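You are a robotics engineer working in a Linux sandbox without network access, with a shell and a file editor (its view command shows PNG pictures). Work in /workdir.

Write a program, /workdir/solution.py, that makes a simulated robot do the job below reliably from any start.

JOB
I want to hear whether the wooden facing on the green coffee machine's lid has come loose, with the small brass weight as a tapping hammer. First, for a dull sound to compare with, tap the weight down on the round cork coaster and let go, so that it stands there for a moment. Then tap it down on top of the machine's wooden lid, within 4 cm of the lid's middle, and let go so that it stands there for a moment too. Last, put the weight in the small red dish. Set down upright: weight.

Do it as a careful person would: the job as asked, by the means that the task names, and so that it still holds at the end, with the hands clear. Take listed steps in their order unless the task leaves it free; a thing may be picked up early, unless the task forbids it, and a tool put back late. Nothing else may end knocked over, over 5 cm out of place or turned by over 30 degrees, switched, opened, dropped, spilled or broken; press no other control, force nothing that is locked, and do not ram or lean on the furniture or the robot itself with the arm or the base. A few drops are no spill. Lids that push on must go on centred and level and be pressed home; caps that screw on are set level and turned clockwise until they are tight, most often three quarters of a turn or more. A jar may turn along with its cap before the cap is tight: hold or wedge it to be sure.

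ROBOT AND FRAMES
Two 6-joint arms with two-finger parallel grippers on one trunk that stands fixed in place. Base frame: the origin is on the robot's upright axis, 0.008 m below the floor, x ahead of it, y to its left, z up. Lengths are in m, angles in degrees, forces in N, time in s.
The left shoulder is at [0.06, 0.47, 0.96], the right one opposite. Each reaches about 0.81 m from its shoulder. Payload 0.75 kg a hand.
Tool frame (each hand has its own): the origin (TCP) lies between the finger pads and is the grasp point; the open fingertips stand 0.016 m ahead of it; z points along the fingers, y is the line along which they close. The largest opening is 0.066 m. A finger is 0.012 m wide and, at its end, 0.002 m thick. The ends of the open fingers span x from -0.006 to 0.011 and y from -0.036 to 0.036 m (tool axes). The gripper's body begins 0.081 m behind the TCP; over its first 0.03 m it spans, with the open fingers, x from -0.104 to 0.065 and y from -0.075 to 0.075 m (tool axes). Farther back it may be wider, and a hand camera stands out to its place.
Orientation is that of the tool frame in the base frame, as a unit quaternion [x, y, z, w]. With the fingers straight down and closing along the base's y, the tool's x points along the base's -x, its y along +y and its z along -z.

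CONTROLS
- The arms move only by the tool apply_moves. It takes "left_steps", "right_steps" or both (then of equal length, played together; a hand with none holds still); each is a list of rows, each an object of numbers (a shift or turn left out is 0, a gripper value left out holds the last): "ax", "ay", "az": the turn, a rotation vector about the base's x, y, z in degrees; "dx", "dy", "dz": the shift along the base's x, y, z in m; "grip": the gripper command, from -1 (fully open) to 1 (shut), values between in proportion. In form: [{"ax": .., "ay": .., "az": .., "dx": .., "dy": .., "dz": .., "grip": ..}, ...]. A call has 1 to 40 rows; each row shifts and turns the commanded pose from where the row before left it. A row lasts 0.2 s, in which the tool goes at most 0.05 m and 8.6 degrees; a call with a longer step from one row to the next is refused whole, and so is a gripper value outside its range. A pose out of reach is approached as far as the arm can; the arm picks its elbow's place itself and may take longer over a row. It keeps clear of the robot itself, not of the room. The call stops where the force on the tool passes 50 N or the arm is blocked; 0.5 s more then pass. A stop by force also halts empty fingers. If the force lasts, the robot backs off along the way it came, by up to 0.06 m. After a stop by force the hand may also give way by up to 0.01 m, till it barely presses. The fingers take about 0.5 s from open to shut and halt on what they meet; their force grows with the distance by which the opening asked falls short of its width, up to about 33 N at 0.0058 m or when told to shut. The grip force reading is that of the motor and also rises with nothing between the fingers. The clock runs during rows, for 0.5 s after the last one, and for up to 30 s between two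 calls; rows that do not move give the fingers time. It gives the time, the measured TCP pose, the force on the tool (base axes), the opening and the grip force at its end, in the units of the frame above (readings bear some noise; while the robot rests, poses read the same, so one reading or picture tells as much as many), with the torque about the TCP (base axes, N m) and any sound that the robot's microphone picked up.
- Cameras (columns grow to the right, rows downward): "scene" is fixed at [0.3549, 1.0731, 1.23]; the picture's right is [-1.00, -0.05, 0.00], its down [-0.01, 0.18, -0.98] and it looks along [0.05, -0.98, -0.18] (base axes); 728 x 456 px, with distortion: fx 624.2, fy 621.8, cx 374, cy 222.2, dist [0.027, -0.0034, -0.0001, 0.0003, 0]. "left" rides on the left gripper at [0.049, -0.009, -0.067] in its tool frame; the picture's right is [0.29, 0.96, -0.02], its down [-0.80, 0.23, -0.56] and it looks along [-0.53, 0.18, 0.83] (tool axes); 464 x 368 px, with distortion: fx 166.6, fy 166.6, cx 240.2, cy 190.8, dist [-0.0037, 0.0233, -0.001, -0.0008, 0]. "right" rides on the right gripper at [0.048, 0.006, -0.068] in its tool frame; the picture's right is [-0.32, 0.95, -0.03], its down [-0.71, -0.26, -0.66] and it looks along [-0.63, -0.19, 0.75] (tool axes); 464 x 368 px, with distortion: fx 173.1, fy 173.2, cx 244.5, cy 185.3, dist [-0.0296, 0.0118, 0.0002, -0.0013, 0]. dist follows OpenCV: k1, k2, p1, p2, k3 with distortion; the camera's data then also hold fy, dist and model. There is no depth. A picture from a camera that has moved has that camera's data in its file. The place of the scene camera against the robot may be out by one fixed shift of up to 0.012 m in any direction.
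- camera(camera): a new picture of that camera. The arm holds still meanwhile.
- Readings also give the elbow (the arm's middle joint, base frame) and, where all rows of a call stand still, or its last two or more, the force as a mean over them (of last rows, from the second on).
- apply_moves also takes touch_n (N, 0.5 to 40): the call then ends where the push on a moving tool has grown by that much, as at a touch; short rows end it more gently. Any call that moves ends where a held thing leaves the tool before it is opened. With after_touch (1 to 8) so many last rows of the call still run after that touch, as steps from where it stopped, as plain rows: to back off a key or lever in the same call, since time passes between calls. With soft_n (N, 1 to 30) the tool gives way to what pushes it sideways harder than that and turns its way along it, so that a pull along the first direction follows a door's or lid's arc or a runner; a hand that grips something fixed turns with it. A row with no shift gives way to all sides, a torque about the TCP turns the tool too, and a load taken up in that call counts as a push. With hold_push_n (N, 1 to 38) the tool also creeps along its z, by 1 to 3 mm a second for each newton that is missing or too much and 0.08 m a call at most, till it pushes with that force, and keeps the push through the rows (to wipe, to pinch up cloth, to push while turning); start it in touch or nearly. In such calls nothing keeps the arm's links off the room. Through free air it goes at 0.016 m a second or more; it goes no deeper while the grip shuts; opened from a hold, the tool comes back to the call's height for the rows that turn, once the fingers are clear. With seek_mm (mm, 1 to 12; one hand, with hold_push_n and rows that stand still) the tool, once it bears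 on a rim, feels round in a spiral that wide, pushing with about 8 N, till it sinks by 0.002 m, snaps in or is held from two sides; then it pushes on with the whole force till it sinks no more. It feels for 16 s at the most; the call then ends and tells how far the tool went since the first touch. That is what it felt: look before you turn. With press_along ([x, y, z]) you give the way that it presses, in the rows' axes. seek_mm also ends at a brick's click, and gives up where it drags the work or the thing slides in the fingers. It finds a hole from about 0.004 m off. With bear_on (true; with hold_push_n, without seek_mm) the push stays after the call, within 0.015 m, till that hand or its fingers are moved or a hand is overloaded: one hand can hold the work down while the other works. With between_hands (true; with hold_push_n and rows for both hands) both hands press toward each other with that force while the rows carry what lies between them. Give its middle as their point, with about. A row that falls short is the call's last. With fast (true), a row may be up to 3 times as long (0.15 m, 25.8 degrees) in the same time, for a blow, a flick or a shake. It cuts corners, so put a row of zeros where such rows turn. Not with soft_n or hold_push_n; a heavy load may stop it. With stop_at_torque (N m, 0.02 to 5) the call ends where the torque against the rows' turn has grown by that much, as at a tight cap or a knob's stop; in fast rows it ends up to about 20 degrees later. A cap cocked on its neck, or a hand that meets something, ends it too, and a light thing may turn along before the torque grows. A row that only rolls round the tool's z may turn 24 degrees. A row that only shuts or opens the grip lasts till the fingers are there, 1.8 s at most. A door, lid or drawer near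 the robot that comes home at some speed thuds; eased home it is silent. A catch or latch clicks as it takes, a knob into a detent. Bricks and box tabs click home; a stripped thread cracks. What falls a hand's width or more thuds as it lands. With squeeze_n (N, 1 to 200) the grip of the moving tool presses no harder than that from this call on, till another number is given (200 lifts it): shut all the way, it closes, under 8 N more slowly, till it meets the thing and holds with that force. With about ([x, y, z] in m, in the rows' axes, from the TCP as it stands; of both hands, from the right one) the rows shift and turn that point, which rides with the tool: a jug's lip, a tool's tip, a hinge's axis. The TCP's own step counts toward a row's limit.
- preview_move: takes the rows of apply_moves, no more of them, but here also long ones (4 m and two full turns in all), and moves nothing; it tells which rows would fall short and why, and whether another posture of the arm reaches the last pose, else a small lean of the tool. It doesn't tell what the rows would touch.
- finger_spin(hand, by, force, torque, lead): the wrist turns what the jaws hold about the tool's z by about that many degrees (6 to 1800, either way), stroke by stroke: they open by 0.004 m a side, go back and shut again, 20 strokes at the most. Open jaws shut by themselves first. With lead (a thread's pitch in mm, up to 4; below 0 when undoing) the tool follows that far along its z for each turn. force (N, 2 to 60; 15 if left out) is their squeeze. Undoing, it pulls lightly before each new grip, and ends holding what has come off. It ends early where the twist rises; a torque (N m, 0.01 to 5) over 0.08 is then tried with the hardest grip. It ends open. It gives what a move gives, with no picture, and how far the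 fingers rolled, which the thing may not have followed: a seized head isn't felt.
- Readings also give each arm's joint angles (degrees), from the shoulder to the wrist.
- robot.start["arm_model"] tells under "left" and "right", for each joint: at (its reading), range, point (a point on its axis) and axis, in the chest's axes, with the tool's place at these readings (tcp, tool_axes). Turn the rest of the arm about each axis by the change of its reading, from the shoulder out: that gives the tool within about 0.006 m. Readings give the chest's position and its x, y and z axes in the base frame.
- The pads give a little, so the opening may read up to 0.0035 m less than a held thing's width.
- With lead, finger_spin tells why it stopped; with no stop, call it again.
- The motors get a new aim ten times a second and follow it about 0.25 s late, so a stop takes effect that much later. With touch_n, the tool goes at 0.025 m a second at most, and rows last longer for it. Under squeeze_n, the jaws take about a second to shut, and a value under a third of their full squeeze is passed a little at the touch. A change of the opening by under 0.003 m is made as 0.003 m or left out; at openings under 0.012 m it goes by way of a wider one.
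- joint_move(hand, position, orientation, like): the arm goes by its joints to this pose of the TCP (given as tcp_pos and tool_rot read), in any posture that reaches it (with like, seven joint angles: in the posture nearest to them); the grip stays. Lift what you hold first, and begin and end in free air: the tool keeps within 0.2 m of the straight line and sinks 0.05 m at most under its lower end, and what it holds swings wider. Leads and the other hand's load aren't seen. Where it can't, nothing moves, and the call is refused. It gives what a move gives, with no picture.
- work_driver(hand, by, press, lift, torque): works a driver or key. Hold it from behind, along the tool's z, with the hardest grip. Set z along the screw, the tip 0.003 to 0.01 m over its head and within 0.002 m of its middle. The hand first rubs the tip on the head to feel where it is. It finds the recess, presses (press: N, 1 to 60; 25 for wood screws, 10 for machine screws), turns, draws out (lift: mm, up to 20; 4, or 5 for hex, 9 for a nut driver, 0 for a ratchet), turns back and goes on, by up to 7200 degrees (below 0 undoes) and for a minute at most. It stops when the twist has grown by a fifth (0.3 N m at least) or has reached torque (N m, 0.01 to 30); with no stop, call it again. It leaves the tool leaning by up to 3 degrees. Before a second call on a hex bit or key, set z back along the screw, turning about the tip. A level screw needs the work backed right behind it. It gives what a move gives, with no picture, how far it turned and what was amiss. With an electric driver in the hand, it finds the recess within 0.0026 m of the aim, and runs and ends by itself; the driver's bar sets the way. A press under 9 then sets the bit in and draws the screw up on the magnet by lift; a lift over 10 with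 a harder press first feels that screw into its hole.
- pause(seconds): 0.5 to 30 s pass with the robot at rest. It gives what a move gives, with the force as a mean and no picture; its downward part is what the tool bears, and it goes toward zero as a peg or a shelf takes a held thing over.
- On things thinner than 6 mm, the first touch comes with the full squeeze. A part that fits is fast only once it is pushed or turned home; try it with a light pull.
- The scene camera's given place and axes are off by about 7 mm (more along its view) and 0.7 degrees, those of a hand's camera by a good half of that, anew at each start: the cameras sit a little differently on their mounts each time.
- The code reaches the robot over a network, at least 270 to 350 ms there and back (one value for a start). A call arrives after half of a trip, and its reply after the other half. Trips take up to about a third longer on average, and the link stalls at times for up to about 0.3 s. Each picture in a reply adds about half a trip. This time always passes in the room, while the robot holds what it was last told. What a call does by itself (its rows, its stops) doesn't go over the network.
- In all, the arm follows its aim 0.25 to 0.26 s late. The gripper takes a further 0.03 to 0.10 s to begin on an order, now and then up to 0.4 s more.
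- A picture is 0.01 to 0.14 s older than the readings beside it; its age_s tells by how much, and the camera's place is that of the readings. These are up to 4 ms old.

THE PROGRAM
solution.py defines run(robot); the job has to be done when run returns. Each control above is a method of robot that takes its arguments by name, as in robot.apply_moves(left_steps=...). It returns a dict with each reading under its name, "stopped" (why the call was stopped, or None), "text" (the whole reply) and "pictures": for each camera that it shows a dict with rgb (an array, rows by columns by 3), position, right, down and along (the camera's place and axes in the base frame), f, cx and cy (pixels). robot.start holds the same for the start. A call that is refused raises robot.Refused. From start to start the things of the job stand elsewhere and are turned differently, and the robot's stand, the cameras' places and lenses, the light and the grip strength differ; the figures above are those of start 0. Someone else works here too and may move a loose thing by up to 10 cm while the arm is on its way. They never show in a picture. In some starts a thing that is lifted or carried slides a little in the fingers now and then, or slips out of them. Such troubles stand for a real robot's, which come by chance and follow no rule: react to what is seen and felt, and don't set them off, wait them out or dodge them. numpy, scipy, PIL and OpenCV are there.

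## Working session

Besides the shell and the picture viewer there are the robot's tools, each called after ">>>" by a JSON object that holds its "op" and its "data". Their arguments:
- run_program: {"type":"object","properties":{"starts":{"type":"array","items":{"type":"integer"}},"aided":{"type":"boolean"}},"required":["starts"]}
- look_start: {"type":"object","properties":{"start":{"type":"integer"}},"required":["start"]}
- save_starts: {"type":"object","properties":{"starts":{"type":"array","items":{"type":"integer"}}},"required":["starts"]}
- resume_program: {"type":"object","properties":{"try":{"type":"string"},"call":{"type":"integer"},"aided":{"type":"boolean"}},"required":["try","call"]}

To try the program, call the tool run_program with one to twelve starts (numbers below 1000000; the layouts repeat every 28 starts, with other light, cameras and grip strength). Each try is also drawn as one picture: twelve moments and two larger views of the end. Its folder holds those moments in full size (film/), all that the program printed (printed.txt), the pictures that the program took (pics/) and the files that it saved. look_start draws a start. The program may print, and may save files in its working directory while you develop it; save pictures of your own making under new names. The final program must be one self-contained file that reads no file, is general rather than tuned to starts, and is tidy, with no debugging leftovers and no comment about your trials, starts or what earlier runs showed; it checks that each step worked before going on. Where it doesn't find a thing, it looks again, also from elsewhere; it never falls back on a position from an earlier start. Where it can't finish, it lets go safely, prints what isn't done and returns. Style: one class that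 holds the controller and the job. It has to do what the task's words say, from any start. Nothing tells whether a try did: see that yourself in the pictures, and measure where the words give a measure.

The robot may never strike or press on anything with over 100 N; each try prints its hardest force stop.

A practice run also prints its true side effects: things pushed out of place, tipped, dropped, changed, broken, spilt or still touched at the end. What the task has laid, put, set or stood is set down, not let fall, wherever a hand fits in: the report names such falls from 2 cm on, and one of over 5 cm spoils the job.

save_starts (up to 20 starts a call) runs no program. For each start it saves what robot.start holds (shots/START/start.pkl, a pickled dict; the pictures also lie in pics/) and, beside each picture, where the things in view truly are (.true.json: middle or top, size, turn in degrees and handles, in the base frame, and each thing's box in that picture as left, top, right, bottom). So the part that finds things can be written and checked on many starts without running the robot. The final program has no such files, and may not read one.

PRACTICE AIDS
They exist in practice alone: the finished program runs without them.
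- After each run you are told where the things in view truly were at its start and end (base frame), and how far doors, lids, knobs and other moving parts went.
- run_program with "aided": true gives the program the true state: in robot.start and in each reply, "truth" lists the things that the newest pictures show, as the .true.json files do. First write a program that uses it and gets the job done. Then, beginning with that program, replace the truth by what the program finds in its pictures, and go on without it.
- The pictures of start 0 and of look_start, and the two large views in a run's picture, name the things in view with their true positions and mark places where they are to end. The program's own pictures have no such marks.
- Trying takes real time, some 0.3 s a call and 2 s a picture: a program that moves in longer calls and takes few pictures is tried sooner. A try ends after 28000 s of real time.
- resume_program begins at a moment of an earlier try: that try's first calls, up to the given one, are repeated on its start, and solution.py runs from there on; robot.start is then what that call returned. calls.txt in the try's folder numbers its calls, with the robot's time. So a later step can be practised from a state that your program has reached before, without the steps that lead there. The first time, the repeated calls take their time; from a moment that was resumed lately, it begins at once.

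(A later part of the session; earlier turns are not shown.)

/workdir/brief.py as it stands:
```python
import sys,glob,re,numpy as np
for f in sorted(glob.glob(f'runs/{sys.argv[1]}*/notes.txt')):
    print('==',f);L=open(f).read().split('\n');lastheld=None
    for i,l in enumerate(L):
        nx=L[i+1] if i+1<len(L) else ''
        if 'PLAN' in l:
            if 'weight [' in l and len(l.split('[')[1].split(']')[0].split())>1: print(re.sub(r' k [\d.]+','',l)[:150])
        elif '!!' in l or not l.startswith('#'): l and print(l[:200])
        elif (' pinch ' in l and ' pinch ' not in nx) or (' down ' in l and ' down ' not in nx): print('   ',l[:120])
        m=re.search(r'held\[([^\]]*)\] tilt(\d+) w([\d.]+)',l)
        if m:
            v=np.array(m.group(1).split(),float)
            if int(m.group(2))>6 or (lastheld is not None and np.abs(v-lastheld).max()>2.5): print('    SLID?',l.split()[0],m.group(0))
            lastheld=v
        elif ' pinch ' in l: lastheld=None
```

```bash
cd /workdir && wc -l src.py && sed -n 1,520p src.py
```

```text
1067 src.py
"""Tap the brass weight on the coaster and on the coffee machine's lid, then put it in the dish.

The readings of the arms and cameras are some degrees off, so one Kalman filter estimates their
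errors together with the places of the things, from outlines in the pictures.  The lid can only be
reached with a leaning hand and the dish only with a steep one; where no single grip serves both
ends of a move, the weight is stood on the bare counter and taken anew.
"""
from collections import namedtuple
from types import SimpleNamespace

import cv2
import numpy as np
from scipy.ndimage import map_coordinates
from scipy.spatial.transform import Rotation

DEG = np.pi / 180
UP = np.array([0.0, 0.0, 1.0])
HANDS = ("left", "right")
THINGS = ("coaster", "dish", "lid", "weight")


def turn(vector):
    return Rotation.from_rotvec(vector).as_matrix()


def turn_between(first, second):
    return Rotation.from_matrix(second @ first.T).as_rotvec()


def wrap(angle):
    return (angle + np.pi) % (2 * np.pi) - np.pi


def unit(vectors):
    return vectors / (np.linalg.norm(vectors, axis=-1, keepdims=True) + 1e-12)


def grid(*axes):
    return np.stack(np.meshgrid(*axes, indexing="ij"), -1).reshape(-1, len(axes)).astype(float)


def rings(radius, *heights, count=32):
    angle, z = grid(np.arange(count) * 2 * np.pi / count, heights).T
    return np.c_[radius * np.cos(angle), radius * np.sin(angle), z]


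def ramp(value, low, high):
    return np.clip((value - low) / (high - low), 0, 1)


def sample(image, pixels, outside=0.0):
    """The image's values at pixels given as (column, row)."""
    if image.ndim == 3:
        return np.stack([sample(image[..., c], pixels, outside) for c in range(3)], -1)
    return map_coordinates(image, [pixels[..., 1], pixels[..., 0]], order=1, cval=outside)


def tints(colour):
    """Log ratios red/green and green/blue of white-balanced colours; shade leaves them alone."""
    logs = np.log(colour + 0.03)
    return logs[..., 0] - logs[..., 1], logs[..., 1] - logs[..., 2]


def box_distance(points, low, high):
    beyond = np.maximum(np.subtract(low, points), np.subtract(points, high))
    return np.linalg.norm(np.maximum(beyond, 0), axis=-1) + np.minimum(beyond.max(-1), 0)


# Things at their nominal size, as convex parts over a point of the surface that they stand on.
# The lid's x points to the machine's front, a lying weight's to its knob.  Of the dish, the edge
# of its red inside is seen; the weight's side mirrors that red, so that only its top shows there.
WEIGHT = [rings(0.0113, 0.0005, 0.0195), rings(0.0055, 0.025, 0.030)]
SHAPES = {
    "weight": WEIGHT,
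    "weight's top": [rings(0.0113, 0.0195), WEIGHT[1]],
    "lying weight": [part[:, ::-1] + [-0.010, 0, 0.0113] for part in WEIGHT],
    "coaster": [rings(0.0394, 0.0005, 0.0055)],
    "dish": [rings(0.0345, 0.031)],
    "lid": [np.vstack([rings(0.030, 0.228, 0.233) + [0.030, 0, 0],
                       grid([-0.067], [-0.030, 0.030], [0.228, 0.233])]),
            grid([0.055, 0.078], [-0.0135, 0.0135], [0.228, 0.232])],
}
GLEAM = 0.92  # the share of the weight's width that looks brass; its rim mirrors the counter
KNOB_YAWS = np.arange(0, 360, 10) * DEG
SEATS = {"coaster": (0, 0, 0.0055), "dish": (0, 0, 0.006), "lid": (0.010, 0, 0.233),
         "tray": (0.04, 0, 0.016), "counter": (0, 0, 0)}
SEAT_RADIUS = 0.022
# How well a thing must match to count as seen at its known place, and at a new one.
SCORES = {"coaster": (0.4, 0.6), "dish": (0.4, 0.6), "lid": (0.6, 0.8), "weight": (0.15, 0.35)}

# Boxes in the lid's axes: the machine's head, body and foot, and the room that is left to the
# kettle, its handle and the cartons beside it.
MACHINE = [((-0.215, -0.042, 0.140), (0.078, 0.042, 0.233)), ((-0.215, -0.048, 0), (-0.015, 0.048, 0.227)),
           ((-0.215, -0.048, 0), (0.088, 0.048, 0.018))]
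NEIGHBOURS = [((-0.14, 0.08, 0), (0.04, 0.29, 0.225)), ((-0.02, 0.06, 0), (0.07, 0.14, 0.21)),
              ((-0.22, -0.29, 0), (-0.09, -0.16, 0.255))]
ROBOT_STAND = ((-1.0, -1.0, 0.0), (0.18, 1.0, 0.833))
COUNTER_HEIGHT = 0.80  # a loose first guess; the cameras measure it

# The hand, in tool axes.
JOINTS = [0, 1, 3, 4, 5, 6]
OPEN, NARROW = 0.066, 0.033
PINCH = np.array([0.003, 0.0, 0.008])
PINCH_HEIGHT = 0.0135
TIPS = np.array([0.004, 0.0, 0.016])
FINGER = [np.vstack([grid([-0.001, 0.009], [0, 0.002], [0.0165]), grid([-0.009, 0.019], [0, 0.020], [-0.028])]),
          np.vstack([grid([-0.009, 0.019], [0, 0.034], [-0.028]), grid([-0.014, 0.024], [0, 0.046], [-0.036, -0.06])])]
FINGER_EDGES = 0.001 * np.array([[(-5.2, 0, -5.5), (-1.3, 0, 16.5)], [(-1.3, 0, 16.5), (8.6, 0, 16.5)],
                                 [(8.6, 1.8, 16.5), (13.4, 10.4, -5.5)],
                                 [(1.3, 0, -20), (5, 0, -6)], [(5, 0, -6), (8.7, 0, -20)]])
HAND = np.vstack([grid([-0.018, 0.036], [-0.06, -0.035, 0.035, 0.06], [-0.045]),
                  grid([-0.02, 0.03], [-0.075, -0.04, 0, 0.04, 0.075], [-0.06, -0.095]),
                  grid([0.068], [-0.025, 0, 0.025], [-0.075]), grid([0.052], [-0.025, 0, 0.025], [-0.062]),
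                  grid([-0.104, -0.06], [-0.025, 0.025], [-0.095, -0.14]),
                  grid([-0.03, 0.03], [-0.03, 0.03], [-0.15, -0.2])])
FINGERTIP = np.vstack([grid([0.004], [0.003], [0.016]), grid([-0.006, 0.016], [0.013], [-0.012])])
FINGERTIPS = {opening: np.vstack([(FINGERTIP + [0, opening / 2, 0]) * [1, side, 1] for side in (1, -1)])
              for opening in (OPEN, NARROW)}
WRIST = 0.2
ARM_LENGTH, REACH = 0.606, 0.602
CRANK = 11.3 * DEG  # the elbow's reading with the arm straight
UNROLLED = 5 * DEG  # less roll of the forearm is taken as none; only so the wrist can pass straight
LEANS = (-40 * DEG, 48 * DEG)  # beyond these, the gripper's body comes near the counter
HOVER = 0.085
PLAY = np.array([0.12, 0.85, 0.25, 0.0, 0.18, 0.0]) * DEG  # how far a joint's aim leads before it yields
DRIFT = np.array([0.15, 0.04, 0.04, 0.2, 0.06, 0.1]) * DEG  # of the joints' offsets, between two pictures
PARKED = np.array([0, -19, 90, 0, 109, 0]) * DEG
LOOKOUTS = [((0.34, 0.08, 1.06), 5), ((0.44, 0.15, 1.18), 28), ((0.26, 0.02, 1.05), 25), ((0.32, 0.24, 1.00), 5)]

Stance = namedtuple("Stance", "lean twist", defaults=[0.0])
Grip = namedtuple("Grip", "cost hand stance upright")


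class Unfinished(Exception):
    """The job can't go on."""


class NoWay(Unfinished):
    """No grip suits the places where the things were seen."""


class TapTest:
    def __init__(self, robot):
        self.robot = robot
        self.reply = robot.start
        self.arms = {hand: self.make_arm(hand) for hand in HANDS}
        self.white = {}
        self.overviews = []
        self.known = set()
        self.bumps, self.blocked = 0, []
        self.fallen = False
        self.start_filter()
        self.expect_standing("counter")

    # ------------------------------------------------------------------ the filter

    def start_filter(self):
        """A thing is (x, y, z, yaw, scale); a camera's error is a shift and a turn."""
        spreads = {"scene": [0.010] * 3 + [0.7 * DEG] * 3, "slack": [0.001] * 6, "edge": [1.0]}
        for hand in HANDS:
            spreads[hand] = [0.0007] * 3 + [0.45 * DEG] * 3
            spreads[hand + " joints"] = np.array([1.0, 1.0, 1.0, 3.0, 2.5, 3.0]) * DEG
            spreads[hand + " sag"] = np.array([0.01, 1.0, 1.5, 0.01, 6.0, 0.01]) * DEG
        for name in THINGS + ("counter",):
            spreads[name] = [0.3, 0.3, 0.0003, 1.0, 0.012]
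        ends = np.cumsum([len(spread) for spread in spreads.values()])
        self.at = {name: np.arange(end - len(spreads[name]), end) for name, end in zip(spreads, ends)}
        self.state = np.zeros(ends[-1])
        self.cov = np.diag(np.concatenate(list(spreads.values())) ** 2)
        for slot, mean, spread in ((2, COUNTER_HEIGHT, 0.04), (4, 1.02, 0.04)):
            shared = [self.at[name][slot] for name in THINGS + ("counter",)]
            self.state[shared] = mean
            self.cov[np.ix_(shared, shared)] += spread ** 2
        self.at["tray"] = self.at["lid"]

    def expect_standing(self, support, trust=1.0):
        """Begin anew with the votes on how the weight rests."""
        self.support, self.form = support, "weight's top" if support == "dish" else "weight"
        self.votes = np.r_[trust, np.zeros(len(KNOB_YAWS))]

    def forget(self, index, mean, spread):
        self.state[index] = mean
        self.cov[index, :] = self.cov[:, index] = 0
        self.cov[index, index] = np.square(spread)

    def rest_weight(self, support):
        """Tie the weight's height to that of its support."""
        height, link = self.at["weight"][2], np.eye(len(self.state))
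        link[height] = 0
        link[height, self.at[support][[2, 4]]] = 1, SEATS[support][2]
        self.state, self.cov = link @ self.state, link @ self.cov @ link.T
        self.cov[height, height] += 0.001 ** 2

    def fuse(self, misfit, index, guess):
        """Robust iterated Kalman update; gives state, covariance, surprise and the misfit left."""
        state = guess.copy()
        for width in (20.0, 3.0, 1.5, 1.5):
            error = misfit(state)
            slope = np.zeros((len(error), len(state)))
            for i in index:
                nudged = state.copy()
                nudged[i] += 1e-5
                slope[:, i] = (misfit(nudged) - error) / 1e-5
            noise = np.diag(1.2 ** 2 * (1 + (error / width) ** 2))
            inverse = np.linalg.inv(slope @ self.cov @ slope.T + noise)
            pull = slope.T @ inverse @ (slope @ (state - self.state) - error)
            state = self.state + self.cov @ pull
        cov = self.cov - self.cov @ slope.T @ inverse @ slope @ self.cov
        return state, (cov + cov.T) / 2, pull @ self.cov @ pull, misfit(state)

    def thing(self, name):
        return self.state[self.at[name]]

    @staticmethod
    def placed(poses, points):
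        """Points of a thing's shape in the base frame, for one pose or many."""
        poses, points = np.asarray(poses)[..., None, :], np.atleast_2d(points)
        cos, sin = np.cos(poses[..., 3]), np.sin(poses[..., 3])
        x, y, z = points.T
        return poses[..., :3] + poses[..., 4:] * np.stack([cos * x - sin * y, sin * x + cos * y, z + 0 * cos], -1)

    def local(self, name, points):
        pose = self.thing(name)
        return (points - pose[:3]) @ turn(UP * pose[3]) / pose[4]

    def seat(self, name):
        return self.placed(self.thing(name), SEATS[name])[0]

    # ------------------------------------------------------------------ kinematics

    def make_arm(self, hand):
        model, chest = self.reply["arm_model"][hand], np.array(self.reply["chest position"])
        return SimpleNamespace(
            at=np.array(model["at"])[JOINTS] * DEG, points=np.array(model["point"])[JOINTS] + chest,
            axes=unit(np.array(model["axis"])[JOINTS]), tcp=np.array(model["tcp"]) + chest,
            tool=Rotation.from_matrix(np.transpose(model["tool_axes"])).as_matrix(),
            aim=None, play=np.zeros(6), held=None, parked=False)

    def forward(self, hand, joints):
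        """The TCP, the tool's axes and the Jacobian at these joint angles."""
        arm = self.arms[hand]
        frame, origin, axes, points = np.eye(3), np.zeros(3), [], []
        for axis, point, step in zip(arm.axes, arm.points, turn(arm.axes * (joints - arm.at)[:, None])):
            axes.append(frame @ axis)
            points.append(frame @ point + origin)
            origin = origin + frame @ (point - step @ point)
            frame = frame @ step
        tcp = frame @ arm.tcp + origin
        return tcp, frame @ arm.tool, np.c_[np.cross(axes, tcp - points), axes].T

    def offsets(self, hand, joints, state):
        """How far the joints truly are from their readings, by calibration and sag."""
        return state[self.at[hand + " joints"]] - self.forward(hand, joints)[2][2] * state[self.at[hand + " sag"]]

    def true_forward(self, hand, joints, state=None):
        return self.forward(hand, joints + self.offsets(hand, joints, self.state if state is None else state))

    def joints(self, hand):
        """The joint readings, refined by the finer reading of the TCP."""
        joints = np.array(self.reply[hand + "_joint angles"])[JOINTS] * DEG
        tcp, _, jacobian = self.forward(hand, joints)
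        shift = jacobian[:3]
        return joints + shift.T @ np.linalg.solve(shift @ shift.T + 1e-3 * np.eye(3), self.reply[hand + "_tcp_pos"] - tcp)

    def tool_point(self, hand, point):
        tcp, axes, _ = self.true_forward(hand, self.joints(hand))
        return tcp + axes @ point

    def bearing(self, hand, place):
        out = place - self.arms[hand].points[1]
        return np.arctan2(out[1], out[0])

    def tool_axes(self, hand, place, stance):
        """The fingers lean from straight down away from the shoulder, then twist about the upright."""
        return turn(UP * (self.bearing(hand, place) + stance.twist)) @ turn([0, np.pi - stance.lean, 0])

    def posture(self, hand, wrist, axes, twisted):
        """Nominal joint angles for this place of the wrist and these tool axes."""
        arm = self.arms[hand]
        out = wrist - arm.points[1]
        rise, fold = np.arcsin(unit(out)[2]), np.arccos(min(np.linalg.norm(out), REACH) / ARM_LENGTH)
        joints = np.array([self.bearing(hand, wrist) * arm.axes[0, 2], np.pi / 2 - CRANK - rise - fold, CRANK + 2 * fold, 0, 0, 0])
        _, straight, jacobian = self.forward(hand, joints)
        rest = straight.T @ axes
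        roll = np.arctan2(rest[1, 2], rest[0, 2]) if twisted else 0.0
        rest = turn(-roll * UP) @ rest
        signs = np.sign((jacobian[3:, 3:] * straight[:, [2, 1, 2]]).sum(0))
        joints[3:] = signs * [roll, np.arctan2(rest[0, 2], rest[2, 2]), np.arctan2(rest[1, 0], rest[1, 1])]
        return joints

    def solve(self, hand, place, stance, point=PINCH):
        """Joint readings at which this point of the tool truly is at that place, or drawn in to the arm's reach."""
        axes, weights = self.tool_axes(hand, place, stance), np.array([1, 1, 1, 0.1, 0.1, 0.02])
        wrist = place - axes @ (point + WRIST * UP)
        out = wrist - self.arms[hand].points[1]
        beyond = max(np.hypot(*out[:2]) - np.sqrt(REACH ** 2 - out[2] ** 2), 0) * unit(out * [1, 1, 0])
        joints = self.posture(hand, wrist - beyond, axes, stance.twist)
        joints -= self.offsets(hand, joints, self.state)

        def settle(free):
            for _ in range(12):
                tcp, now, jacobian = self.true_forward(hand, joints)
                jacobian[:3] += np.cross(jacobian[3:].T, now @ point).T
                error = np.r_[place - beyond - tcp - now @ point, turn_between(now, axes)] * weights
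                slope = jacobian[:, free] * weights[:, None]
                step = np.linalg.solve(slope.T @ slope + 1e-6 * np.eye(len(free)), slope.T @ error)
                joints[free] += step * min(1, 0.05 / (np.abs(step).max() + 1e-12))
                if np.abs(step).max() < 1e-5:
                    break

        if stance.twist:
            settle([0, 1, 2, 3, 4, 5])
        roll, reading = joints[3] * (stance.twist and abs(joints[3]) > UNROLLED + 2 * DEG), self.joints(hand)[3]
        joints[3] = reading if abs(roll - reading) < (2 * DEG if roll else UNROLLED) else roll
        settle([0, 1, 2, 4, 5])
        return joints

    # ------------------------------------------------------------------ motion

    def take_aim(self, hand):
        """Make the commanded pose known by commanding the present one."""
        arm, joints = self.arms[hand], self.joints(hand)
        tcp, axes, _ = self.forward(hand, joints)
        self.reply = self.robot.joint_move(hand=hand, position=tcp.tolist(), like=np.insert(joints / DEG, 2, 0).tolist(),
                                           orientation=Rotation.from_matrix(axes).as_quat().tolist())
        arm.aim, arm.play = joints, np.zeros(6)

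    def send(self, hand, rows):
        """Run rows; False where the arm was stopped or fell short."""
        for first in range(0, len(rows), 40):
            self.reply = self.robot.apply_moves(**{hand + "_steps": rows[first:first + 40]})
            if self.reply["stopped"] or "out of reach" in self.reply["text"]:
                return False
        return True

    def drive(self, hand, joints, pace=0.03):
        """Move straight in joint space, leading each joint by its friction."""
        arm = self.arms[hand]
        if arm.aim is None:
            self.take_aim(hand)
        start = self.joints(hand)
        change = joints - start
        lead = np.where(np.abs(change) > 0.06 * DEG, np.sign(change) * PLAY, arm.play)
        first = arm.aim + lead - arm.play
        last = first + change
        last[2], last[5] = max(last[2], 15 * DEG), joints[5]
        last[3] *= abs(joints[3]) > UNROLLED
        sketch = [self.forward(hand, q) for q in np.linspace(first, last, 9)]
        length = 8 * max(max(np.linalg.norm(b[0] - a[0]) / pace, np.linalg.norm(turn_between(a[1], b[1])) / (7 * DEG))
                         for a, b in zip(sketch, sketch[1:]))
        speeds = np.r_[0.5, np.ones(int(length)), 0.5] if length > 0.3 else np.ones(1)
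        shares = np.r_[0, np.cumsum(speeds) / speeds.sum()]
        poses = [self.forward(hand, q) for q in [arm.aim, *(first + shares[:, None] * (last - first)), last]]
        rows = [dict(zip(("dx", "dy", "dz", "ax", "ay", "az"), np.r_[b[0] - a[0], turn_between(a[1], b[1]) / DEG].tolist()))
                for a, b in zip(poses, poses[1:])]
        arm.parked = False
        if not self.send(hand, rows):
            self.send(hand, [{"dz": 0.015}] * 3)
            arm.aim = None
            self.bumps += arm.held is None or self.feel_weight(hand)
            return False
        arm.aim, arm.play = last, np.clip(lead + joints - self.joints(hand), -PLAY, PLAY)
        return True

    def set_jaws(self, hand, opening, **options):
        rows = [{"grip": float(1 - 2 * opening / OPEN)}] + [{"dx": 0.0}] * 3
        self.reply = self.robot.apply_moves(**{hand + "_steps": rows}, **options)
        return self.reply[hand + "_width"]

    def clearance(self, points):
        """How far these points keep from the counter, the robot's stand, the machine and the dish."""
        x, y, z = np.moveaxis(self.local("dish", points), -1, 0)
        return np.min([points[..., 2] - self.thing("counter")[2], box_distance(points, *ROBOT_STAND),
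                       box_distance(np.stack([np.hypot(x, y), z], -1), (-1, -1), (0.042, 0.034)),
                       *(box_distance(self.local("lid", points), *box) for box in MACHINE)])

    def leeway(self, points):
        """How far these points keep from the machine's neighbours."""
        points = self.local("lid", points)
        return np.min([box_distance(points, *box) for box in NEIGHBOURS])

    def room(self, hand, joints):
        tcp, axes, _ = self.true_forward(hand, joints)
        points = tcp + np.vstack([HAND, FINGERTIPS[OPEN]]) @ axes.T
        return min(self.clearance(points), self.leeway(points))

    def travel(self, hand, goal):
        """Go to these joint angles: up first, down last, and drawn in where something is in the way."""
        shoulder, start = self.arms[hand].points[1], self.joints(hand)
        ends = [self.true_forward(hand, joints)[:2] for joints in (start, goal)]
        top = max(tcp[2] for tcp, _ in ends)
        routes = []
        for radius, rise in ((1.0, 0.0), (0.55, 0.0), (0.48, 0.02), (0.42, 0.04), (0.34, 0.06)):
            route = [start]
            for tcp, axes in ends:
                out = unit((tcp - shoulder) * [1, 1, 0])
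                via = np.r_[(shoulder + out * min(radius, (tcp - shoulder) @ out))[:2], top + rise]
                if np.linalg.norm(via - tcp) > 0.03:
                    stance = Stance(np.arctan2(axes[:, 2] @ out, -axes[2, 2]))
                    route.append(self.solve(hand, via, stance, np.zeros(3)))
            route.append(goal)
            least = min(self.room(hand, q) for a, b in zip(route, route[1:]) for q in np.linspace(a, b, 15))
            routes.append((least, route))
            if least > min(0.04, self.room(hand, start) - 0.004, self.room(hand, goal) - 0.004):
                break
        pace = 0.04 if self.arms[hand].held is None else 0.03
        return all(self.drive(hand, joints, pace) for joints in max(routes, key=lambda r: r[0])[1][1:])

    def park(self, hand):
        arm = self.arms[hand]
        if not arm.parked and np.abs(self.joints(hand) - PARKED).max() > 5 * DEG:
            if not any(self.travel(hand, PARKED) for _ in range(3)):
                raise Unfinished(f"the {hand} arm is held up")
        arm.parked = True

    def give_room(self, hand):
        self.park(HANDS[1 - HANDS.index(hand)])

    # ------------------------------------------------------------------ cameras

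    def snap(self, camera):
        return self.make_view(camera, self.robot.camera(camera=camera)["pictures"][camera])

    def make_view(self, camera, picture):
        axes = Rotation.from_matrix(np.c_[picture["right"], picture["down"], picture["along"]]).as_matrix()
        view = SimpleNamespace(
            camera=camera, position=np.array(picture["position"], float), axes=axes,
            focal=np.array([picture["f"], picture.get("fy", picture["f"])]), centre=[picture["cx"], picture["cy"]],
            dist=picture.get("dist", np.zeros(5)), rgb=cv2.GaussianBlur(np.float32(picture["rgb"]), (0, 0), 0.7))
        if camera in HANDS:
            view.joints, view.opening = self.joints(camera), self.reply[camera + "_width"]
            tcp, tool, _ = self.forward(camera, view.joints)
            view.mount = tool.T @ (view.position - tcp), tool.T @ axes
        return view

    def true_mount(self, view, state):
        error = state[self.at[view.camera]]
        twist = turn(error[3:])
        return TIPS + twist @ (view.mount[0] + error[:3] - TIPS), twist @ view.mount[1]

    def camera_pose(self, view, state):
        if view.camera not in HANDS:
            error = state[self.at[view.camera]]
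            return view.position + error[:3], turn(error[3:]) @ view.axes
        tcp, tool, _ = self.true_forward(view.camera, view.joints, state)
        position, axes = self.true_mount(view, state)
        slack = state[self.at["slack"]]
        return tcp + tool @ position + slack[:3], turn(slack[3:]) @ tool @ axes

    def project(self, view, points, pose=None):
        position, axes = pose or self.camera_pose(view, self.state)
        local = (points - position) @ axes
        x, y = np.moveaxis(local[..., :2] / np.maximum(local[..., 2:], 0.003), -1, 0)
        k1, k2, p1, p2, k3 = view.dist
        r2 = np.minimum(x * x + y * y, 4.0)
        gain = 1 + r2 * (k1 + r2 * (k2 + r2 * k3)) + 2 * np.clip(p1 * y + p2 * x, -0.02, 0.02)
        return np.stack([x * gain + p2 * r2, y * gain + p1 * r2], -1) * view.focal + view.centre

    def calibrate(self, hand, views):
        """Find where the camera sits against the fingers, from their edges; mostly they are the darker."""
        edges = np.concatenate([FINGER_EDGES, FINGER_EDGES[:, ::-1] * [1, -1, 1]])
        sides = np.repeat([0.5, -0.5], len(FINGER_EDGES))[:, None] * [0, 1, 0]
        points, best = np.linspace(edges[:, 0], edges[:, 1], 7)[1:-1], np.zeros(3)
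        for step, wide, deep in ((0.001, 11, 22), (0.00025, 5, 8)):
            across = np.arange(-wide, wide + 1) * step
            shifts = best + grid(across, across, np.arange(-deep, deep + 1) * step) @ views[0].mount[1].T
            score = 0
            for view in views:
                ends = self.project(view, edges + sides[:, None] * view.opening - best, view.mount)
                inward, grey = 1.5 * unit(ends[:, 1] - ends[:, 0])[:, ::-1] * [-1, 1], view.rgb.mean(-1)
                pixels = self.project(view, points + sides * view.opening - shifts[:, None, None], view.mount)
                inner, outer = sample(grey, pixels + inward), sample(grey, pixels - inward)
                contrast = (outer - inner) / (np.maximum(outer, inner) + 30)
                score = score + np.abs(np.clip(contrast, -0.2, 0.5)).mean((1, 2))
            best = shifts[np.argmax(score)]
        self.state[self.at[hand][:3]] = best

    def prepare(self, view):
        """Balance the colours on the white counter, and mark what the hand itself hides."""
        floor = grid(np.arange(0.26, 0.56, 0.01), np.arange(-0.2, 0.22, 0.01), [self.thing("counter")[2]])
        view.free = np.ones(view.rgb.shape[:2], np.float32)
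        if view.camera in HANDS:
            mount, held = self.true_mount(view, self.state), self.arms[view.camera].held
            for part in FINGER:
                for side in (1, -1):
                    self.blot(view.free, self.project(view, (part + [0, view.opening / 2, 0]) * [1, side, 1], mount), 3)
            if held is not None:
                self.blot(view.free, self.project(view, held.foot + np.vstack(WEIGHT) @ held.axes.T, mount), 8)
        pixels = self.project(view, floor)
        colours = sample(view.rgb, pixels)[sample(view.free, pixels) > 0.99]
        colours = colours[(colours.max(1) < 245) & (colours.min(1) > np.maximum(60, 0.6 * colours.max(1)))]
        if view.camera in self.white:
            colours = colours[np.hypot(*tints(colours / self.white[view.camera])) < 0.12]
        if len(colours) > 60:
            self.white[view.camera] = np.median(colours, 0)
        view.colour = view.rgb / np.float32(self.white.get(view.camera, 160))
        view.tints = tints(view.colour)
        view.bare = np.float32((np.hypot(*view.tints) < 0.18) & (view.colour.min(-1) > 0.4))

    @staticmethod
    def blot(mask, pixels, margin):
        hull = cv2.convexHull(np.int32(np.clip(pixels, -5000, 5000).round()))
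        cv2.fillConvexPoly(mask, hull, 0)
        cv2.polylines(mask, [hull], True, 0, 2 * margin)

    # ------------------------------------------------------------------ finding things

    @staticmethod
    def likeness(name, red, yellow):
        """How well tints suit a thing, from 0 to 1."""
        crimson = ramp(red - 0.5 * np.maximum(yellow, 0), 0.2, 0.4)
        if name == "dish":
            return crimson
        if name == "weight":
            return ramp(yellow - 0.8 * np.abs(red), 0.05, 0.8)
        if name == "machine":
            return ramp(-red, 0.08, 0.2)
        return ramp(red + yellow, 0.25, 0.5) * ramp(red, 0.04, 0.14) * (1 - crimson)

    def coverage(self, view, free, image, points):
```

```bash
cd /workdir && python3 brief.py 012 | head -150
```

```text
== runs/012_start18/notes.txt
#26 PLAN coaster left cost 0.0 [24.  0. 24.] counter weight [355.8 -16.4 805.6] t 44.7 ([0.408, 0.202, 0.828], 0.812, 0)
#31 PLAN coaster left cost 0.1 [26.  0. 26.] counter weight [353.6 -12.8 814.8] t 60.0 ([0.347, 0.193, 0.828], 0.812, 0)
    #41 pinch [-1.2  0.7 -1.7] F [0.8, -0.1, 6.2] 0.066 ([0.347, 0.193, 0.828], 0.812, 0)
    #60 down [ 1.3 -2.1 -0.7] F [-0.3, -1.0, 9.0] 0.0221 ([0.348, -0.017, 0.834], 0.818, 0)
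#66 PLAN lid left cost 1.0 [36.  0. 36.] coaster weight [ 503.1   15.2 1052. ] t 114.1 ([0.349, -0.017, 0.834], 0.818, 0)
    #77 pinch [0.8 1.2 0.4] F [5.8, -10.3, -3.9] 0.066 ([0.349, -0.017, 0.834], 0.818, 0)
#80 apply_moves t=135.4 !! ['stopped in row 8 (left hand): the held thing left the tool; the commanded pose is now the measured one']
#96 PLAN counter left cost 36.8 [-36.  149.3  48. ] counter lying weight [315.  210.  813.5] t 162.1 ([0.331, 0.057, 0.824], 0.807, 91, 2.0)
    #108 pinch [-1.3  0.4 -0. ] F [6.7, -9.0, -4.3] 0.066 ([0.331, 0.057, 0.824], 0.807, 91, 2.0)
    SLID? #115 held[-4.6 -7.6 -3.4] tilt6 w0.0222
    SLID? #117 held[-4.3 -7.3 -3.1] tilt7 w0.0222
    #124 down [ 1.9 -2.1  0.2] F [0.3, -4.3, 7.0] 0.0221 ([0.309, 0.205, 0.829], 0.812, 4)
#134 PLAN lid left cost 1.0 [36.  0. 36.] counter weight [ 503.    17.1 1056. ] t 231.0 ([0.308, 0.206, 0.828], 0.812, 0)
    #145 pinch [-1.2  1.4 -0.5] F [0.6, -1.1, 5.6] 0.066 ([0.308, 0.206, 0.828], 0.812, 0)
#149 apply_moves t=255.5 !! ['heard: thud', 'stopped in row 8 (left hand): the held thing left the tool; the commanded pose is now the measured one']
#161 PLAN lid left cost 1.0 [36.  0. 36.] counter weight [ 503.1   17.7 1055.9] t 275.1 ([0.453, 0.2, 0.828], 0.812, 0)
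    #172 pinch [-1.3  0.5 -1.3] F [-2.8, 2.4, 5.4] 0.066 ([0.453, 0.2, 0.828], 0.812, 0)
    #188 down [-0.5 -0.1 -0.4] F [-8.8, 6.4, -1.3] 0.0218 ([0.493, 0.018, 1.07], 1.053, 0)
#194 PLAN counter left cost 8.0 [36.  0. 36.] lid weight [ 315.  -140.   815.8] t 327.7 ([0.493, 0.019, 1.07], 1.054, 0)
    #204 pinch [0.1 0.5 1.8] F [16.7, -17.1, 9.2] 0.0658 ([0.493, 0.019, 1.07], 1.054, 0)
    SLID? #212 held[-2.5 -6.7 -7.7] tilt1 w0.022
    #222 down [ 0.1 -0.3  5.8] F [0.1, -1.3, 9.0] 0.022 ([0.307, -0.142, 0.828], 0.812, 1)
#228 PLAN dish left cost 1.1 [26.  0. 26.] counter weight [551.6 209.9 822.1] t 384.6 ([0.306, -0.145, 0.828], 0.812, 0)
    #238 pinch [ 0.7 -0.1  0.4] F [-4.1, 8.7, 2.6] 0.066 ([0.306, -0.145, 0.828], 0.812, 0)
#241 apply_moves t=403.8 !! ['stopped in row 8 (left hand): the held thing left the tool; the commanded pose is now the measured one']
#254 PLAN counter right cost 37.6 [-36.   52.2  48. ] counter lying weight [ 315.  -140.   814.9] t 430.1 ([0.292, -0.126, 0.824], 0.811, 91, -163.0)
    #265 pinch [-0.5 -0.2 -0.2] F [0.5, 3.7, 5.5] 0.066 ([0.292, -0.126, 0.824], 0.811, 91, -163.0)
#271 apply_moves t=464.7 !! ["right hand out of reach, approached as far as the arm can: row 3 (row 3: the arm can't take that pose from this posture; short by 0.009 m and 0.0 degrees)"]
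    SLID? #277 held[-1.8  4.3 -6.9] tilt11 w0.022
    SLID? #279 held[-2.1  4.5 -6.9] tilt12 w0.022
    SLID? #281 held[-2.5  4.5 -7. ] tilt12 w0.022
    #288 down [1.4 0.5 4.6] F [2.9, 4.9, 10.8] 0.0221 ([0.312, -0.138, 0.829], 0.812, 7)
#298 PLAN dish left cost 1.4 [26.  0. 26.] counter weight [550.8 208.4 821.5] t 507.6 ([0.311, -0.138, 0.828], 0.812, 0)
    #310 pinch [-0.1  0.1  1.1] F [-9.6, 21.7, 2.9] 0.0658 ([0.311, -0.138, 0.828], 0.812, 0)
    #328 down [ 2.1 -2.   2.2] F [8.0, -4.0, 9.8] 0.0221 ([0.543, 0.208, 0.835], 0.819, 0)
== runs/012_start22/notes.txt
#25 PLAN coaster left cost 1.7 [40.  0. 40.] counter weight [ 327.  -142.8  792.7] t 44.4 ([0.445, -0.008, 0.802], 0.786, 0)
    #36 pinch [-0.5  0.7 -0.2] F [-2.1, 4.0, 4.4] 0.0659 ([0.445, -0.008, 0.802], 0.786, 0)
    #54 down [ 1.1 -2.6  0.6] F [0.8, -3.2, 7.6] 0.0212 ([0.328, -0.147, 0.807], 0.792, 1)
#60 PLAN lid right cost 1.1 [34.  0. 34.] coaster weight [ 560.8  -61.9 1021.3] t 106.2 ([0.33, -0.146, 0.807], 0.792, 0)
    #73 pinch [-0.2 -0.3 -0.2] F [-6.7, -7.3, 5.7] 0.0659 ([0.33, -0.146, 0.807], 0.792, 0)
    #88 down [ 0.1 -2.3 -0.2] F [-19.5, -14.9, -9.7] 0.0216 ([0.557, -0.06, 1.036], 1.021, 1)
#94 PLAN counter right cost 7.0 [34.  0. 34.] lid weight [315.  -35.  787.2] t 171.4 ([0.559, -0.062, 1.036], 1.02, 0)
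    #104 pinch [-0.8 -1.1  0.3] F [-4.0, -2.0, 2.2] 0.0659 ([0.559, -0.062, 1.036], 1.02, 0)
    #123 down [1.5 2.  1. ] F [1.5, 3.4, 10.3] 0.0212 ([0.314, -0.027, 0.802], 0.786, 1)
#129 PLAN dish left cost 0.3 [22.  0. 22.] counter weight [590.   84.4 793.2] t 231.0 ([0.315, -0.027, 0.802], 0.786, 0)
    #142 pinch [ 0.4  0.5 -1. ] F [-7.0, 13.1, 3.0] 0.0659 ([0.315, -0.027, 0.802], 0.786, 0)
    #162 down [ 2.  -1.1 -0.6] F [19.4, -14.2, 11.9] 0.0212 ([0.588, 0.092, 0.808], 0.793, 0)
== runs/012_start23/notes.txt
#25 PLAN coaster left cost 0.2 [28.  0. 28.] counter weight [ 396.6 -117.7  806.8] t 44.4 ([0.384, 0.09, 0.812], 0.796, 0)
    #36 pinch [-1.3  1.1 -0.2] F [-2.3, 1.3, 5.0] 0.066 ([0.384, 0.09, 0.812], 0.796, 0)
    #56 down [ 0.5 -0.8  0.4] F [-5.4, 10.4, 9.2] 0.0217 ([0.395, -0.116, 0.818], 0.802, 1)
#62 PLAN lid right cost 1.3 [36.  0. 36.] coaster weight [ 579.   -95.9 1041.6] t 107.6 ([0.396, -0.116, 0.818], 0.802, 0)
    #76 pinch [ 0.5 -0.4  0.6] F [4.0, 2.1, 4.7] 0.066 ([0.396, -0.116, 0.818], 0.802, 0)
    #97 down [-0.7 -0.   0.9] F [-18.4, -14.4, -2.9] 0.022 ([0.577, -0.096, 1.051], 1.035, 0)
#103 PLAN counter right cost 7.3 [36.  0. 36.] lid weight [315.  -70.  798.8] t 181.6 ([0.577, -0.096, 1.051], 1.035, 0)
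    #112 pinch [ 1.3 -0.4 -1.5] F [-19.2, -14.0, -6.8] 0.066 ([0.577, -0.096, 1.051], 1.035, 0)
    #131 down [ 1.2  3.1 -0.2] F [0.7, 0.2, 5.9] 0.0219 ([0.311, -0.066, 0.812], 0.796, 2)
#137 PLAN dish left cost 0.4 [20.  0. 20.] counter weight [506.   88.1 804.7] t 238.8 ([0.311, -0.065, 0.812], 0.796, 0)
    #151 pinch [-0.1 -1.   1.4] F [-2.6, 7.7, 2.2] 0.0657 ([0.311, -0.065, 0.812], 0.796, 0)
    #169 down [ 1.9 -1.3 -0.2] F [6.6, -3.7, 10.5] 0.022 ([0.505, 0.089, 0.819], 0.803, 1)
== runs/012_start24/notes.txt
#24 PLAN coaster right cost 8.0 [46.  0. 46.] counter weight [ 364.2 -149.6  800.3] t 39.9 ([0.379, -0.011, 0.804], 0.788, 0)
    #38 pinch [ 0.   0.8 -1.4] F [-7.9, -12.1, 6.2] 0.033 ([0.379, -0.011, 0.804], 0.788, 0)
    #57 down [1.1 2.3 0. ] F [-0.9, -0.3, 8.6] 0.0213 ([0.364, -0.148, 0.809], 0.794, 1)
#63 PLAN lid right cost 1.3 [38.  0. 38.] coaster weight [ 483.1  -83.9 1018.7] t 111.3 ([0.365, -0.148, 0.809], 0.794, 0)
    #74 pinch [-1.5 -0.7 -1.1] F [2.6, 4.8, 7.6] 0.0659 ([0.365, -0.148, 0.809], 0.794, 0)
    #90 down [1.3 0.5 3.6] F [-2.6, -1.6, 5.8] 0.0211 ([0.48, -0.082, 1.037], 1.022, 1)
#96 PLAN counter right cost 48.3 [22.  0. 22.] lid weight [315.  -70.  787.6] t 165.8 ([0.481, -0.082, 1.037], 1.022, 0)
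    #108 pinch [ 0.3 -0.1 -0.9] F [-5.8, -4.7, 0.0] 0.0659 ([0.481, -0.082, 1.037], 1.022, 0)
    #127 down [ 1.3  1.7 10.1] F [-2.3, -2.1, 16.5] 0.0211 ([0.315, -0.067, 0.804], 0.788, 0)
#133 PLAN dish left cost 42.6 [24.  0. 24.] counter weight [527.7 106.5 794.1] t 227.2 ([0.314, -0.066, 0.804], 0.788, 0)
    #146 pinch [ 0.1 -0.7  0.2] F [-7.0, 14.5, 3.8] 0.0659 ([0.314, -0.066, 0.804], 0.788, 0)
    #164 down [ 2.  -1.8 -0.6] F [-2.1, 1.5, 7.7] 0.0214 ([0.527, 0.109, 0.81], 0.795, 1)
== runs/012_start25/notes.txt
#24 PLAN coaster right cost 0.3 [24.  0. 24.] counter weight [306.  -30.5 809.7] t 41.2 ([0.401, -0.007, 0.814], 0.798, 0)
    #36 pinch [ 0.8 -0.6 -1.3] F [-11.5, -12.2, 3.6] 0.0659 ([0.401, -0.007, 0.814], 0.798, 0)
    #54 down [ 0.8  1.7 -0.6] F [-6.1, -9.4, 10.7] 0.0219 ([0.302, -0.027, 0.82], 0.804, 1)
#60 PLAN lid right cost 1.8 [40.  0. 40.] coaster weight [ 559.2  -34.9 1039.2] t 107.6 ([0.302, -0.027, 0.82], 0.804, 0)
    #71 pinch [-0.7 -1.9 -0.7] F [4.8, 8.3, -6.0] 0.0659 ([0.302, -0.027, 0.82], 0.804, 0)
#74 apply_moves t=130.0 !! ['stopped in row 7 (right hand): the held thing left the tool; the commanded pose is now the measured one']
#84 PLAN lid right cost 1.8 [40.  0. 40.] coaster weight [ 560.1  -35.3 1037.3] t 144.3 ([0.302, -0.035, 0.82], 0.804, 0)
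    #95 pinch [-0.8 -1.5 -0.3] F [-5.9, -11.4, 3.5] 0.0659 ([0.302, -0.035, 0.82], 0.804, 0)
    #111 down [-2.4 -2.   3.4] F [-19.4, -18.4, -7.9] 0.0219 ([0.555, -0.034, 1.054], 1.037, 1)
#117 PLAN counter right cost 8.0 [40.  0. 40.] lid weight [315.  70. 799.] t 198.9 ([0.554, -0.036, 1.053], 1.038, 0)
    #126 pinch [ 0.7  0.8 -1.2] F [-12.0, -10.2, -1.0] 0.0659 ([0.554, -0.036, 1.053], 1.038, 0)
#129 apply_moves t=218.9 !! ['stopped in row 6 (right hand): the held thing left the tool; the commanded pose is now the measured one']
#130 apply_moves t=220.2 !! ['right hand out of reach, approached as far as the arm can: row 2 (row 2: the arm is stretched; short by 0.01 m and 0.0 degrees)']
#139 PLAN counter right cost 8.2 [40.  0. 40.] lid weight [ 315.  -140.   797.8] t 233.4 ([0.557, -0.031, 1.053], 1.038, 0)
    #152 pinch [-0.6 -0.4  2.7] F [-0.1, -0.3, -3.9] 0.0656 ([0.557, -0.031, 1.053], 1.038, 0)
    #171 down [1.7 1.7 8.7] F [4.6, 5.7, 13.5] 0.0219 ([0.317, -0.137, 0.814], 0.798, 0)
#177 PLAN dish left cost 0.5 [24.  0. 24.] counter weight [452.9  97.6 803.3] t 299.2 ([0.317, -0.136, 0.814], 0.798, 0)
    #192 pinch [-1.6 -0.8  2.1] F [1.2, 4.5, -4.0] 0.0659 ([0.317, -0.136, 0.814], 0.798, 0)
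    #212 down [ 1.7 -0.6 -0.5] F [-3.1, 2.2, 10.6] 0.0221 ([0.452, 0.101, 0.821], 0.804, 1)
== runs/012_start26/notes.txt
#24 PLAN coaster right cost 2.4 [42.  0. 42.] counter weight [310.7 -91.9 839.9] t 38.8 ([0.423, 0.157, 0.846], 0.83, 0)
    #41 pinch [1.3 0.6 1.9] F [4.9, 9.0, -5.5] 0.0661 ([0.423, 0.157, 0.846], 0.83, 0)
    SLID? #48 held[ 2.5 -1.1 -0.4] tilt2 w0.0227
    #57 down [ 2.6  1.1 -0.4] F [-2.1, -3.3, 7.9] 0.0227 ([0.323, -0.096, 0.852], 0.836, 0)
#63 PLAN lid left cost 1.6 [38.  0. 38.] coaster weight [ 560.5   91.6 1075.8] t 110.0 ([0.323, -0.096, 0.852], 0.836, 0)
    #77 pinch [-0.1  0.6 -0.3] F [2.0, -2.9, 4.7] 0.0661 ([0.323, -0.096, 0.852], 0.836, 0)
    #96 down [ 0.5 -0.2  0.4] F [21.2, -14.7, 17.9] 0.0227 ([0.566, 0.094, 1.092], 1.076, 0)
#102 PLAN counter left cost 7.5 [38.  0. 38.] lid weight [280.    0.  829.6] t 179.0 ([0.566, 0.094, 1.092], 1.076, 0)
    #112 pinch [ 0.6  1.5 -0.3] F [25.6, -20.2, 10.8] 0.0658 ([0.566, 0.094, 1.092], 1.076, 0)
    #129 down [ 0.9 -3.   0.7] F [-2.5, -0.2, 10.4] 0.0227 ([0.285, 0.001, 0.846], 0.83, 0)
#135 PLAN dish left cost 0.2 [18.  0. 18.] counter weight [447.3 284.4 835.2] t 234.0 ([0.287, 0.0, 0.846], 0.83, 0)
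    #145 pinch [ 0.2 -0.9  0.1] F [-7.3, 13.3, 2.4] 0.0658 ([0.287, 0.0, 0.846], 0.83, 0)
    #162 down [ 2.1 -0.9 -0.3] F [10.4, -3.2, 12.5] 0.0227 ([0.451, 0.286, 0.853], 0.837, 0)
== runs/012_start27/notes.txt
#24 PLAN coaster left cost 0.0 [22.  0. 22.] counter weight [397.  -52.6 832.4] t 41.7 ([0.339, 0.122, 0.845], 0.829, 0)
    #35 pinch [-0.6  0.1 -0.3] F [-3.4, 4.9, 3.9] 0.066 ([0.339, 0.122, 0.845], 0.829, 0)
    #50 down [ 0.3  0.8 -0.4] F [-7.8, 13.2, 5.5] 0.0225 ([0.397, -0.05, 0.851], 0.835, 1)
#56 PLAN lid left cost 4.0 [46.  0. 46.] coaster weight [ 572.2   33.4 1073.6] t 97.3 ([0.397, -0.051, 0.851], 0.835, 0)
    #68 pinch [ 0.   1.4 -0.8] F [2.2, -4.5, 6.0] 0.066 ([0.397, -0.051, 0.851], 0.835, 0)
    #84 down [ 1.   0.2 -1. ] F [-12.9, 9.0, -0.4] 0.0222 ([0.575, 0.029, 1.09], 1.074, 1)
#90 PLAN counter left cost 11.0 [46.  0. 46.] lid weight [ 315.  -140.   831.3] t 154.9 ([0.575, 0.03, 1.09], 1.074, 0)
    #101 pinch [0.1 0.2 2.2] F [-11.5, 11.2, -11.5] 0.066 ([0.575, 0.03, 1.09], 1.074, 0)
    #121 down [ 0.1 -1.5  2.4] F [-0.7, 1.5, 6.0] 0.0222 ([0.318, -0.143, 0.845], 0.829, 1)
#127 PLAN dish left cost 0.5 [24.  0. 24.] counter weight [573.2 164.  838.6] t 218.4 ([0.317, -0.143, 0.845], 0.829, 0)
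    #136 pinch [-0.   0.5 -0.7] F [-10.6, 28.4, 0.7] 0.066 ([0.317, -0.143, 0.845], 0.829, 0)
    #154 down [ 1.8 -1.4 -2.1] F [-4.7, 2.9, 9.0] 0.0225 ([0.58, 0.157, 0.852], 0.836, 0)
== runs/012_start33/notes.txt
#25 PLAN coaster right cost 0.3 [22.  0. 22.] counter weight [412.7 -48.3 777. ] t 42.2 ([0.416, 0.065, 0.791], 0.776, 0)
#32 PLAN coaster right cost 0.0 [22.  0. 22.] counter weight [408.6 -51.7 774.6] t 63.8 ([0.386, 0.023, 0.791], 0.776, 0)
    #42 pinch [-0.8 -1.3 -1.1] F [-12.1, -16.9, 3.0] 0.066 ([0.386, 0.023, 0.791], 0.776, 0)
    #61 down [1.9 2.2 0.3] F [1.3, 3.7, 10.4] 0.0214 ([0.407, -0.053, 0.797], 0.781, 0)
#67 PLAN lid right cost 1.7 [40.  0. 40.] coaster weight [ 568.8  -30.7 1012.7] t 114.2 ([0.407, -0.053, 0.797], 0.781, 0)
    #77 pinch [0.4 0.1 1.4] F [-7.4, -8.2, 4.8] 0.066 ([0.407, -0.053, 0.797], 0.781, 0)
    #92 down [ 0.6  0.9 -0.4] F [-14.7, -14.9, 1.7] 0.0214 ([0.568, -0.028, 1.025], 1.009, 0)
#98 PLAN counter right cost 8.1 [40.  0. 40.] lid weight [ 315.  -105.   777.3] t 163.4 ([0.568, -0.027, 1.025], 1.009, 0)
    #112 pinch [ 0.2 -0.   3. ] F [27.8, 23.6, 8.3] 0.066 ([0.568, -0.027, 1.025], 1.009, 0)
    #134 down [ 1.6  0.9 -1.9] F [1.1, 2.6, 6.8] 0.0214 ([0.317, -0.107, 0.791], 0.776, 1)
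#140 PLAN dish left cost 0.3 [20.  0. 20.] counter weight [382.7 175.9 782.3] t 228.7 ([0.317, -0.107, 0.791], 0.776, 0)
    #157 pinch [ 0.3 -0.8  3.2] F [10.7, -24.2, -7.5] 0.066 ([0.317, -0.107, 0.791], 0.776, 0)
    #175 down [ 1.9 -2.3  1.8] F [4.7, -6.9, 13.8] 0.0214 ([0.381, 0.174, 0.798], 0.782, 1)
```

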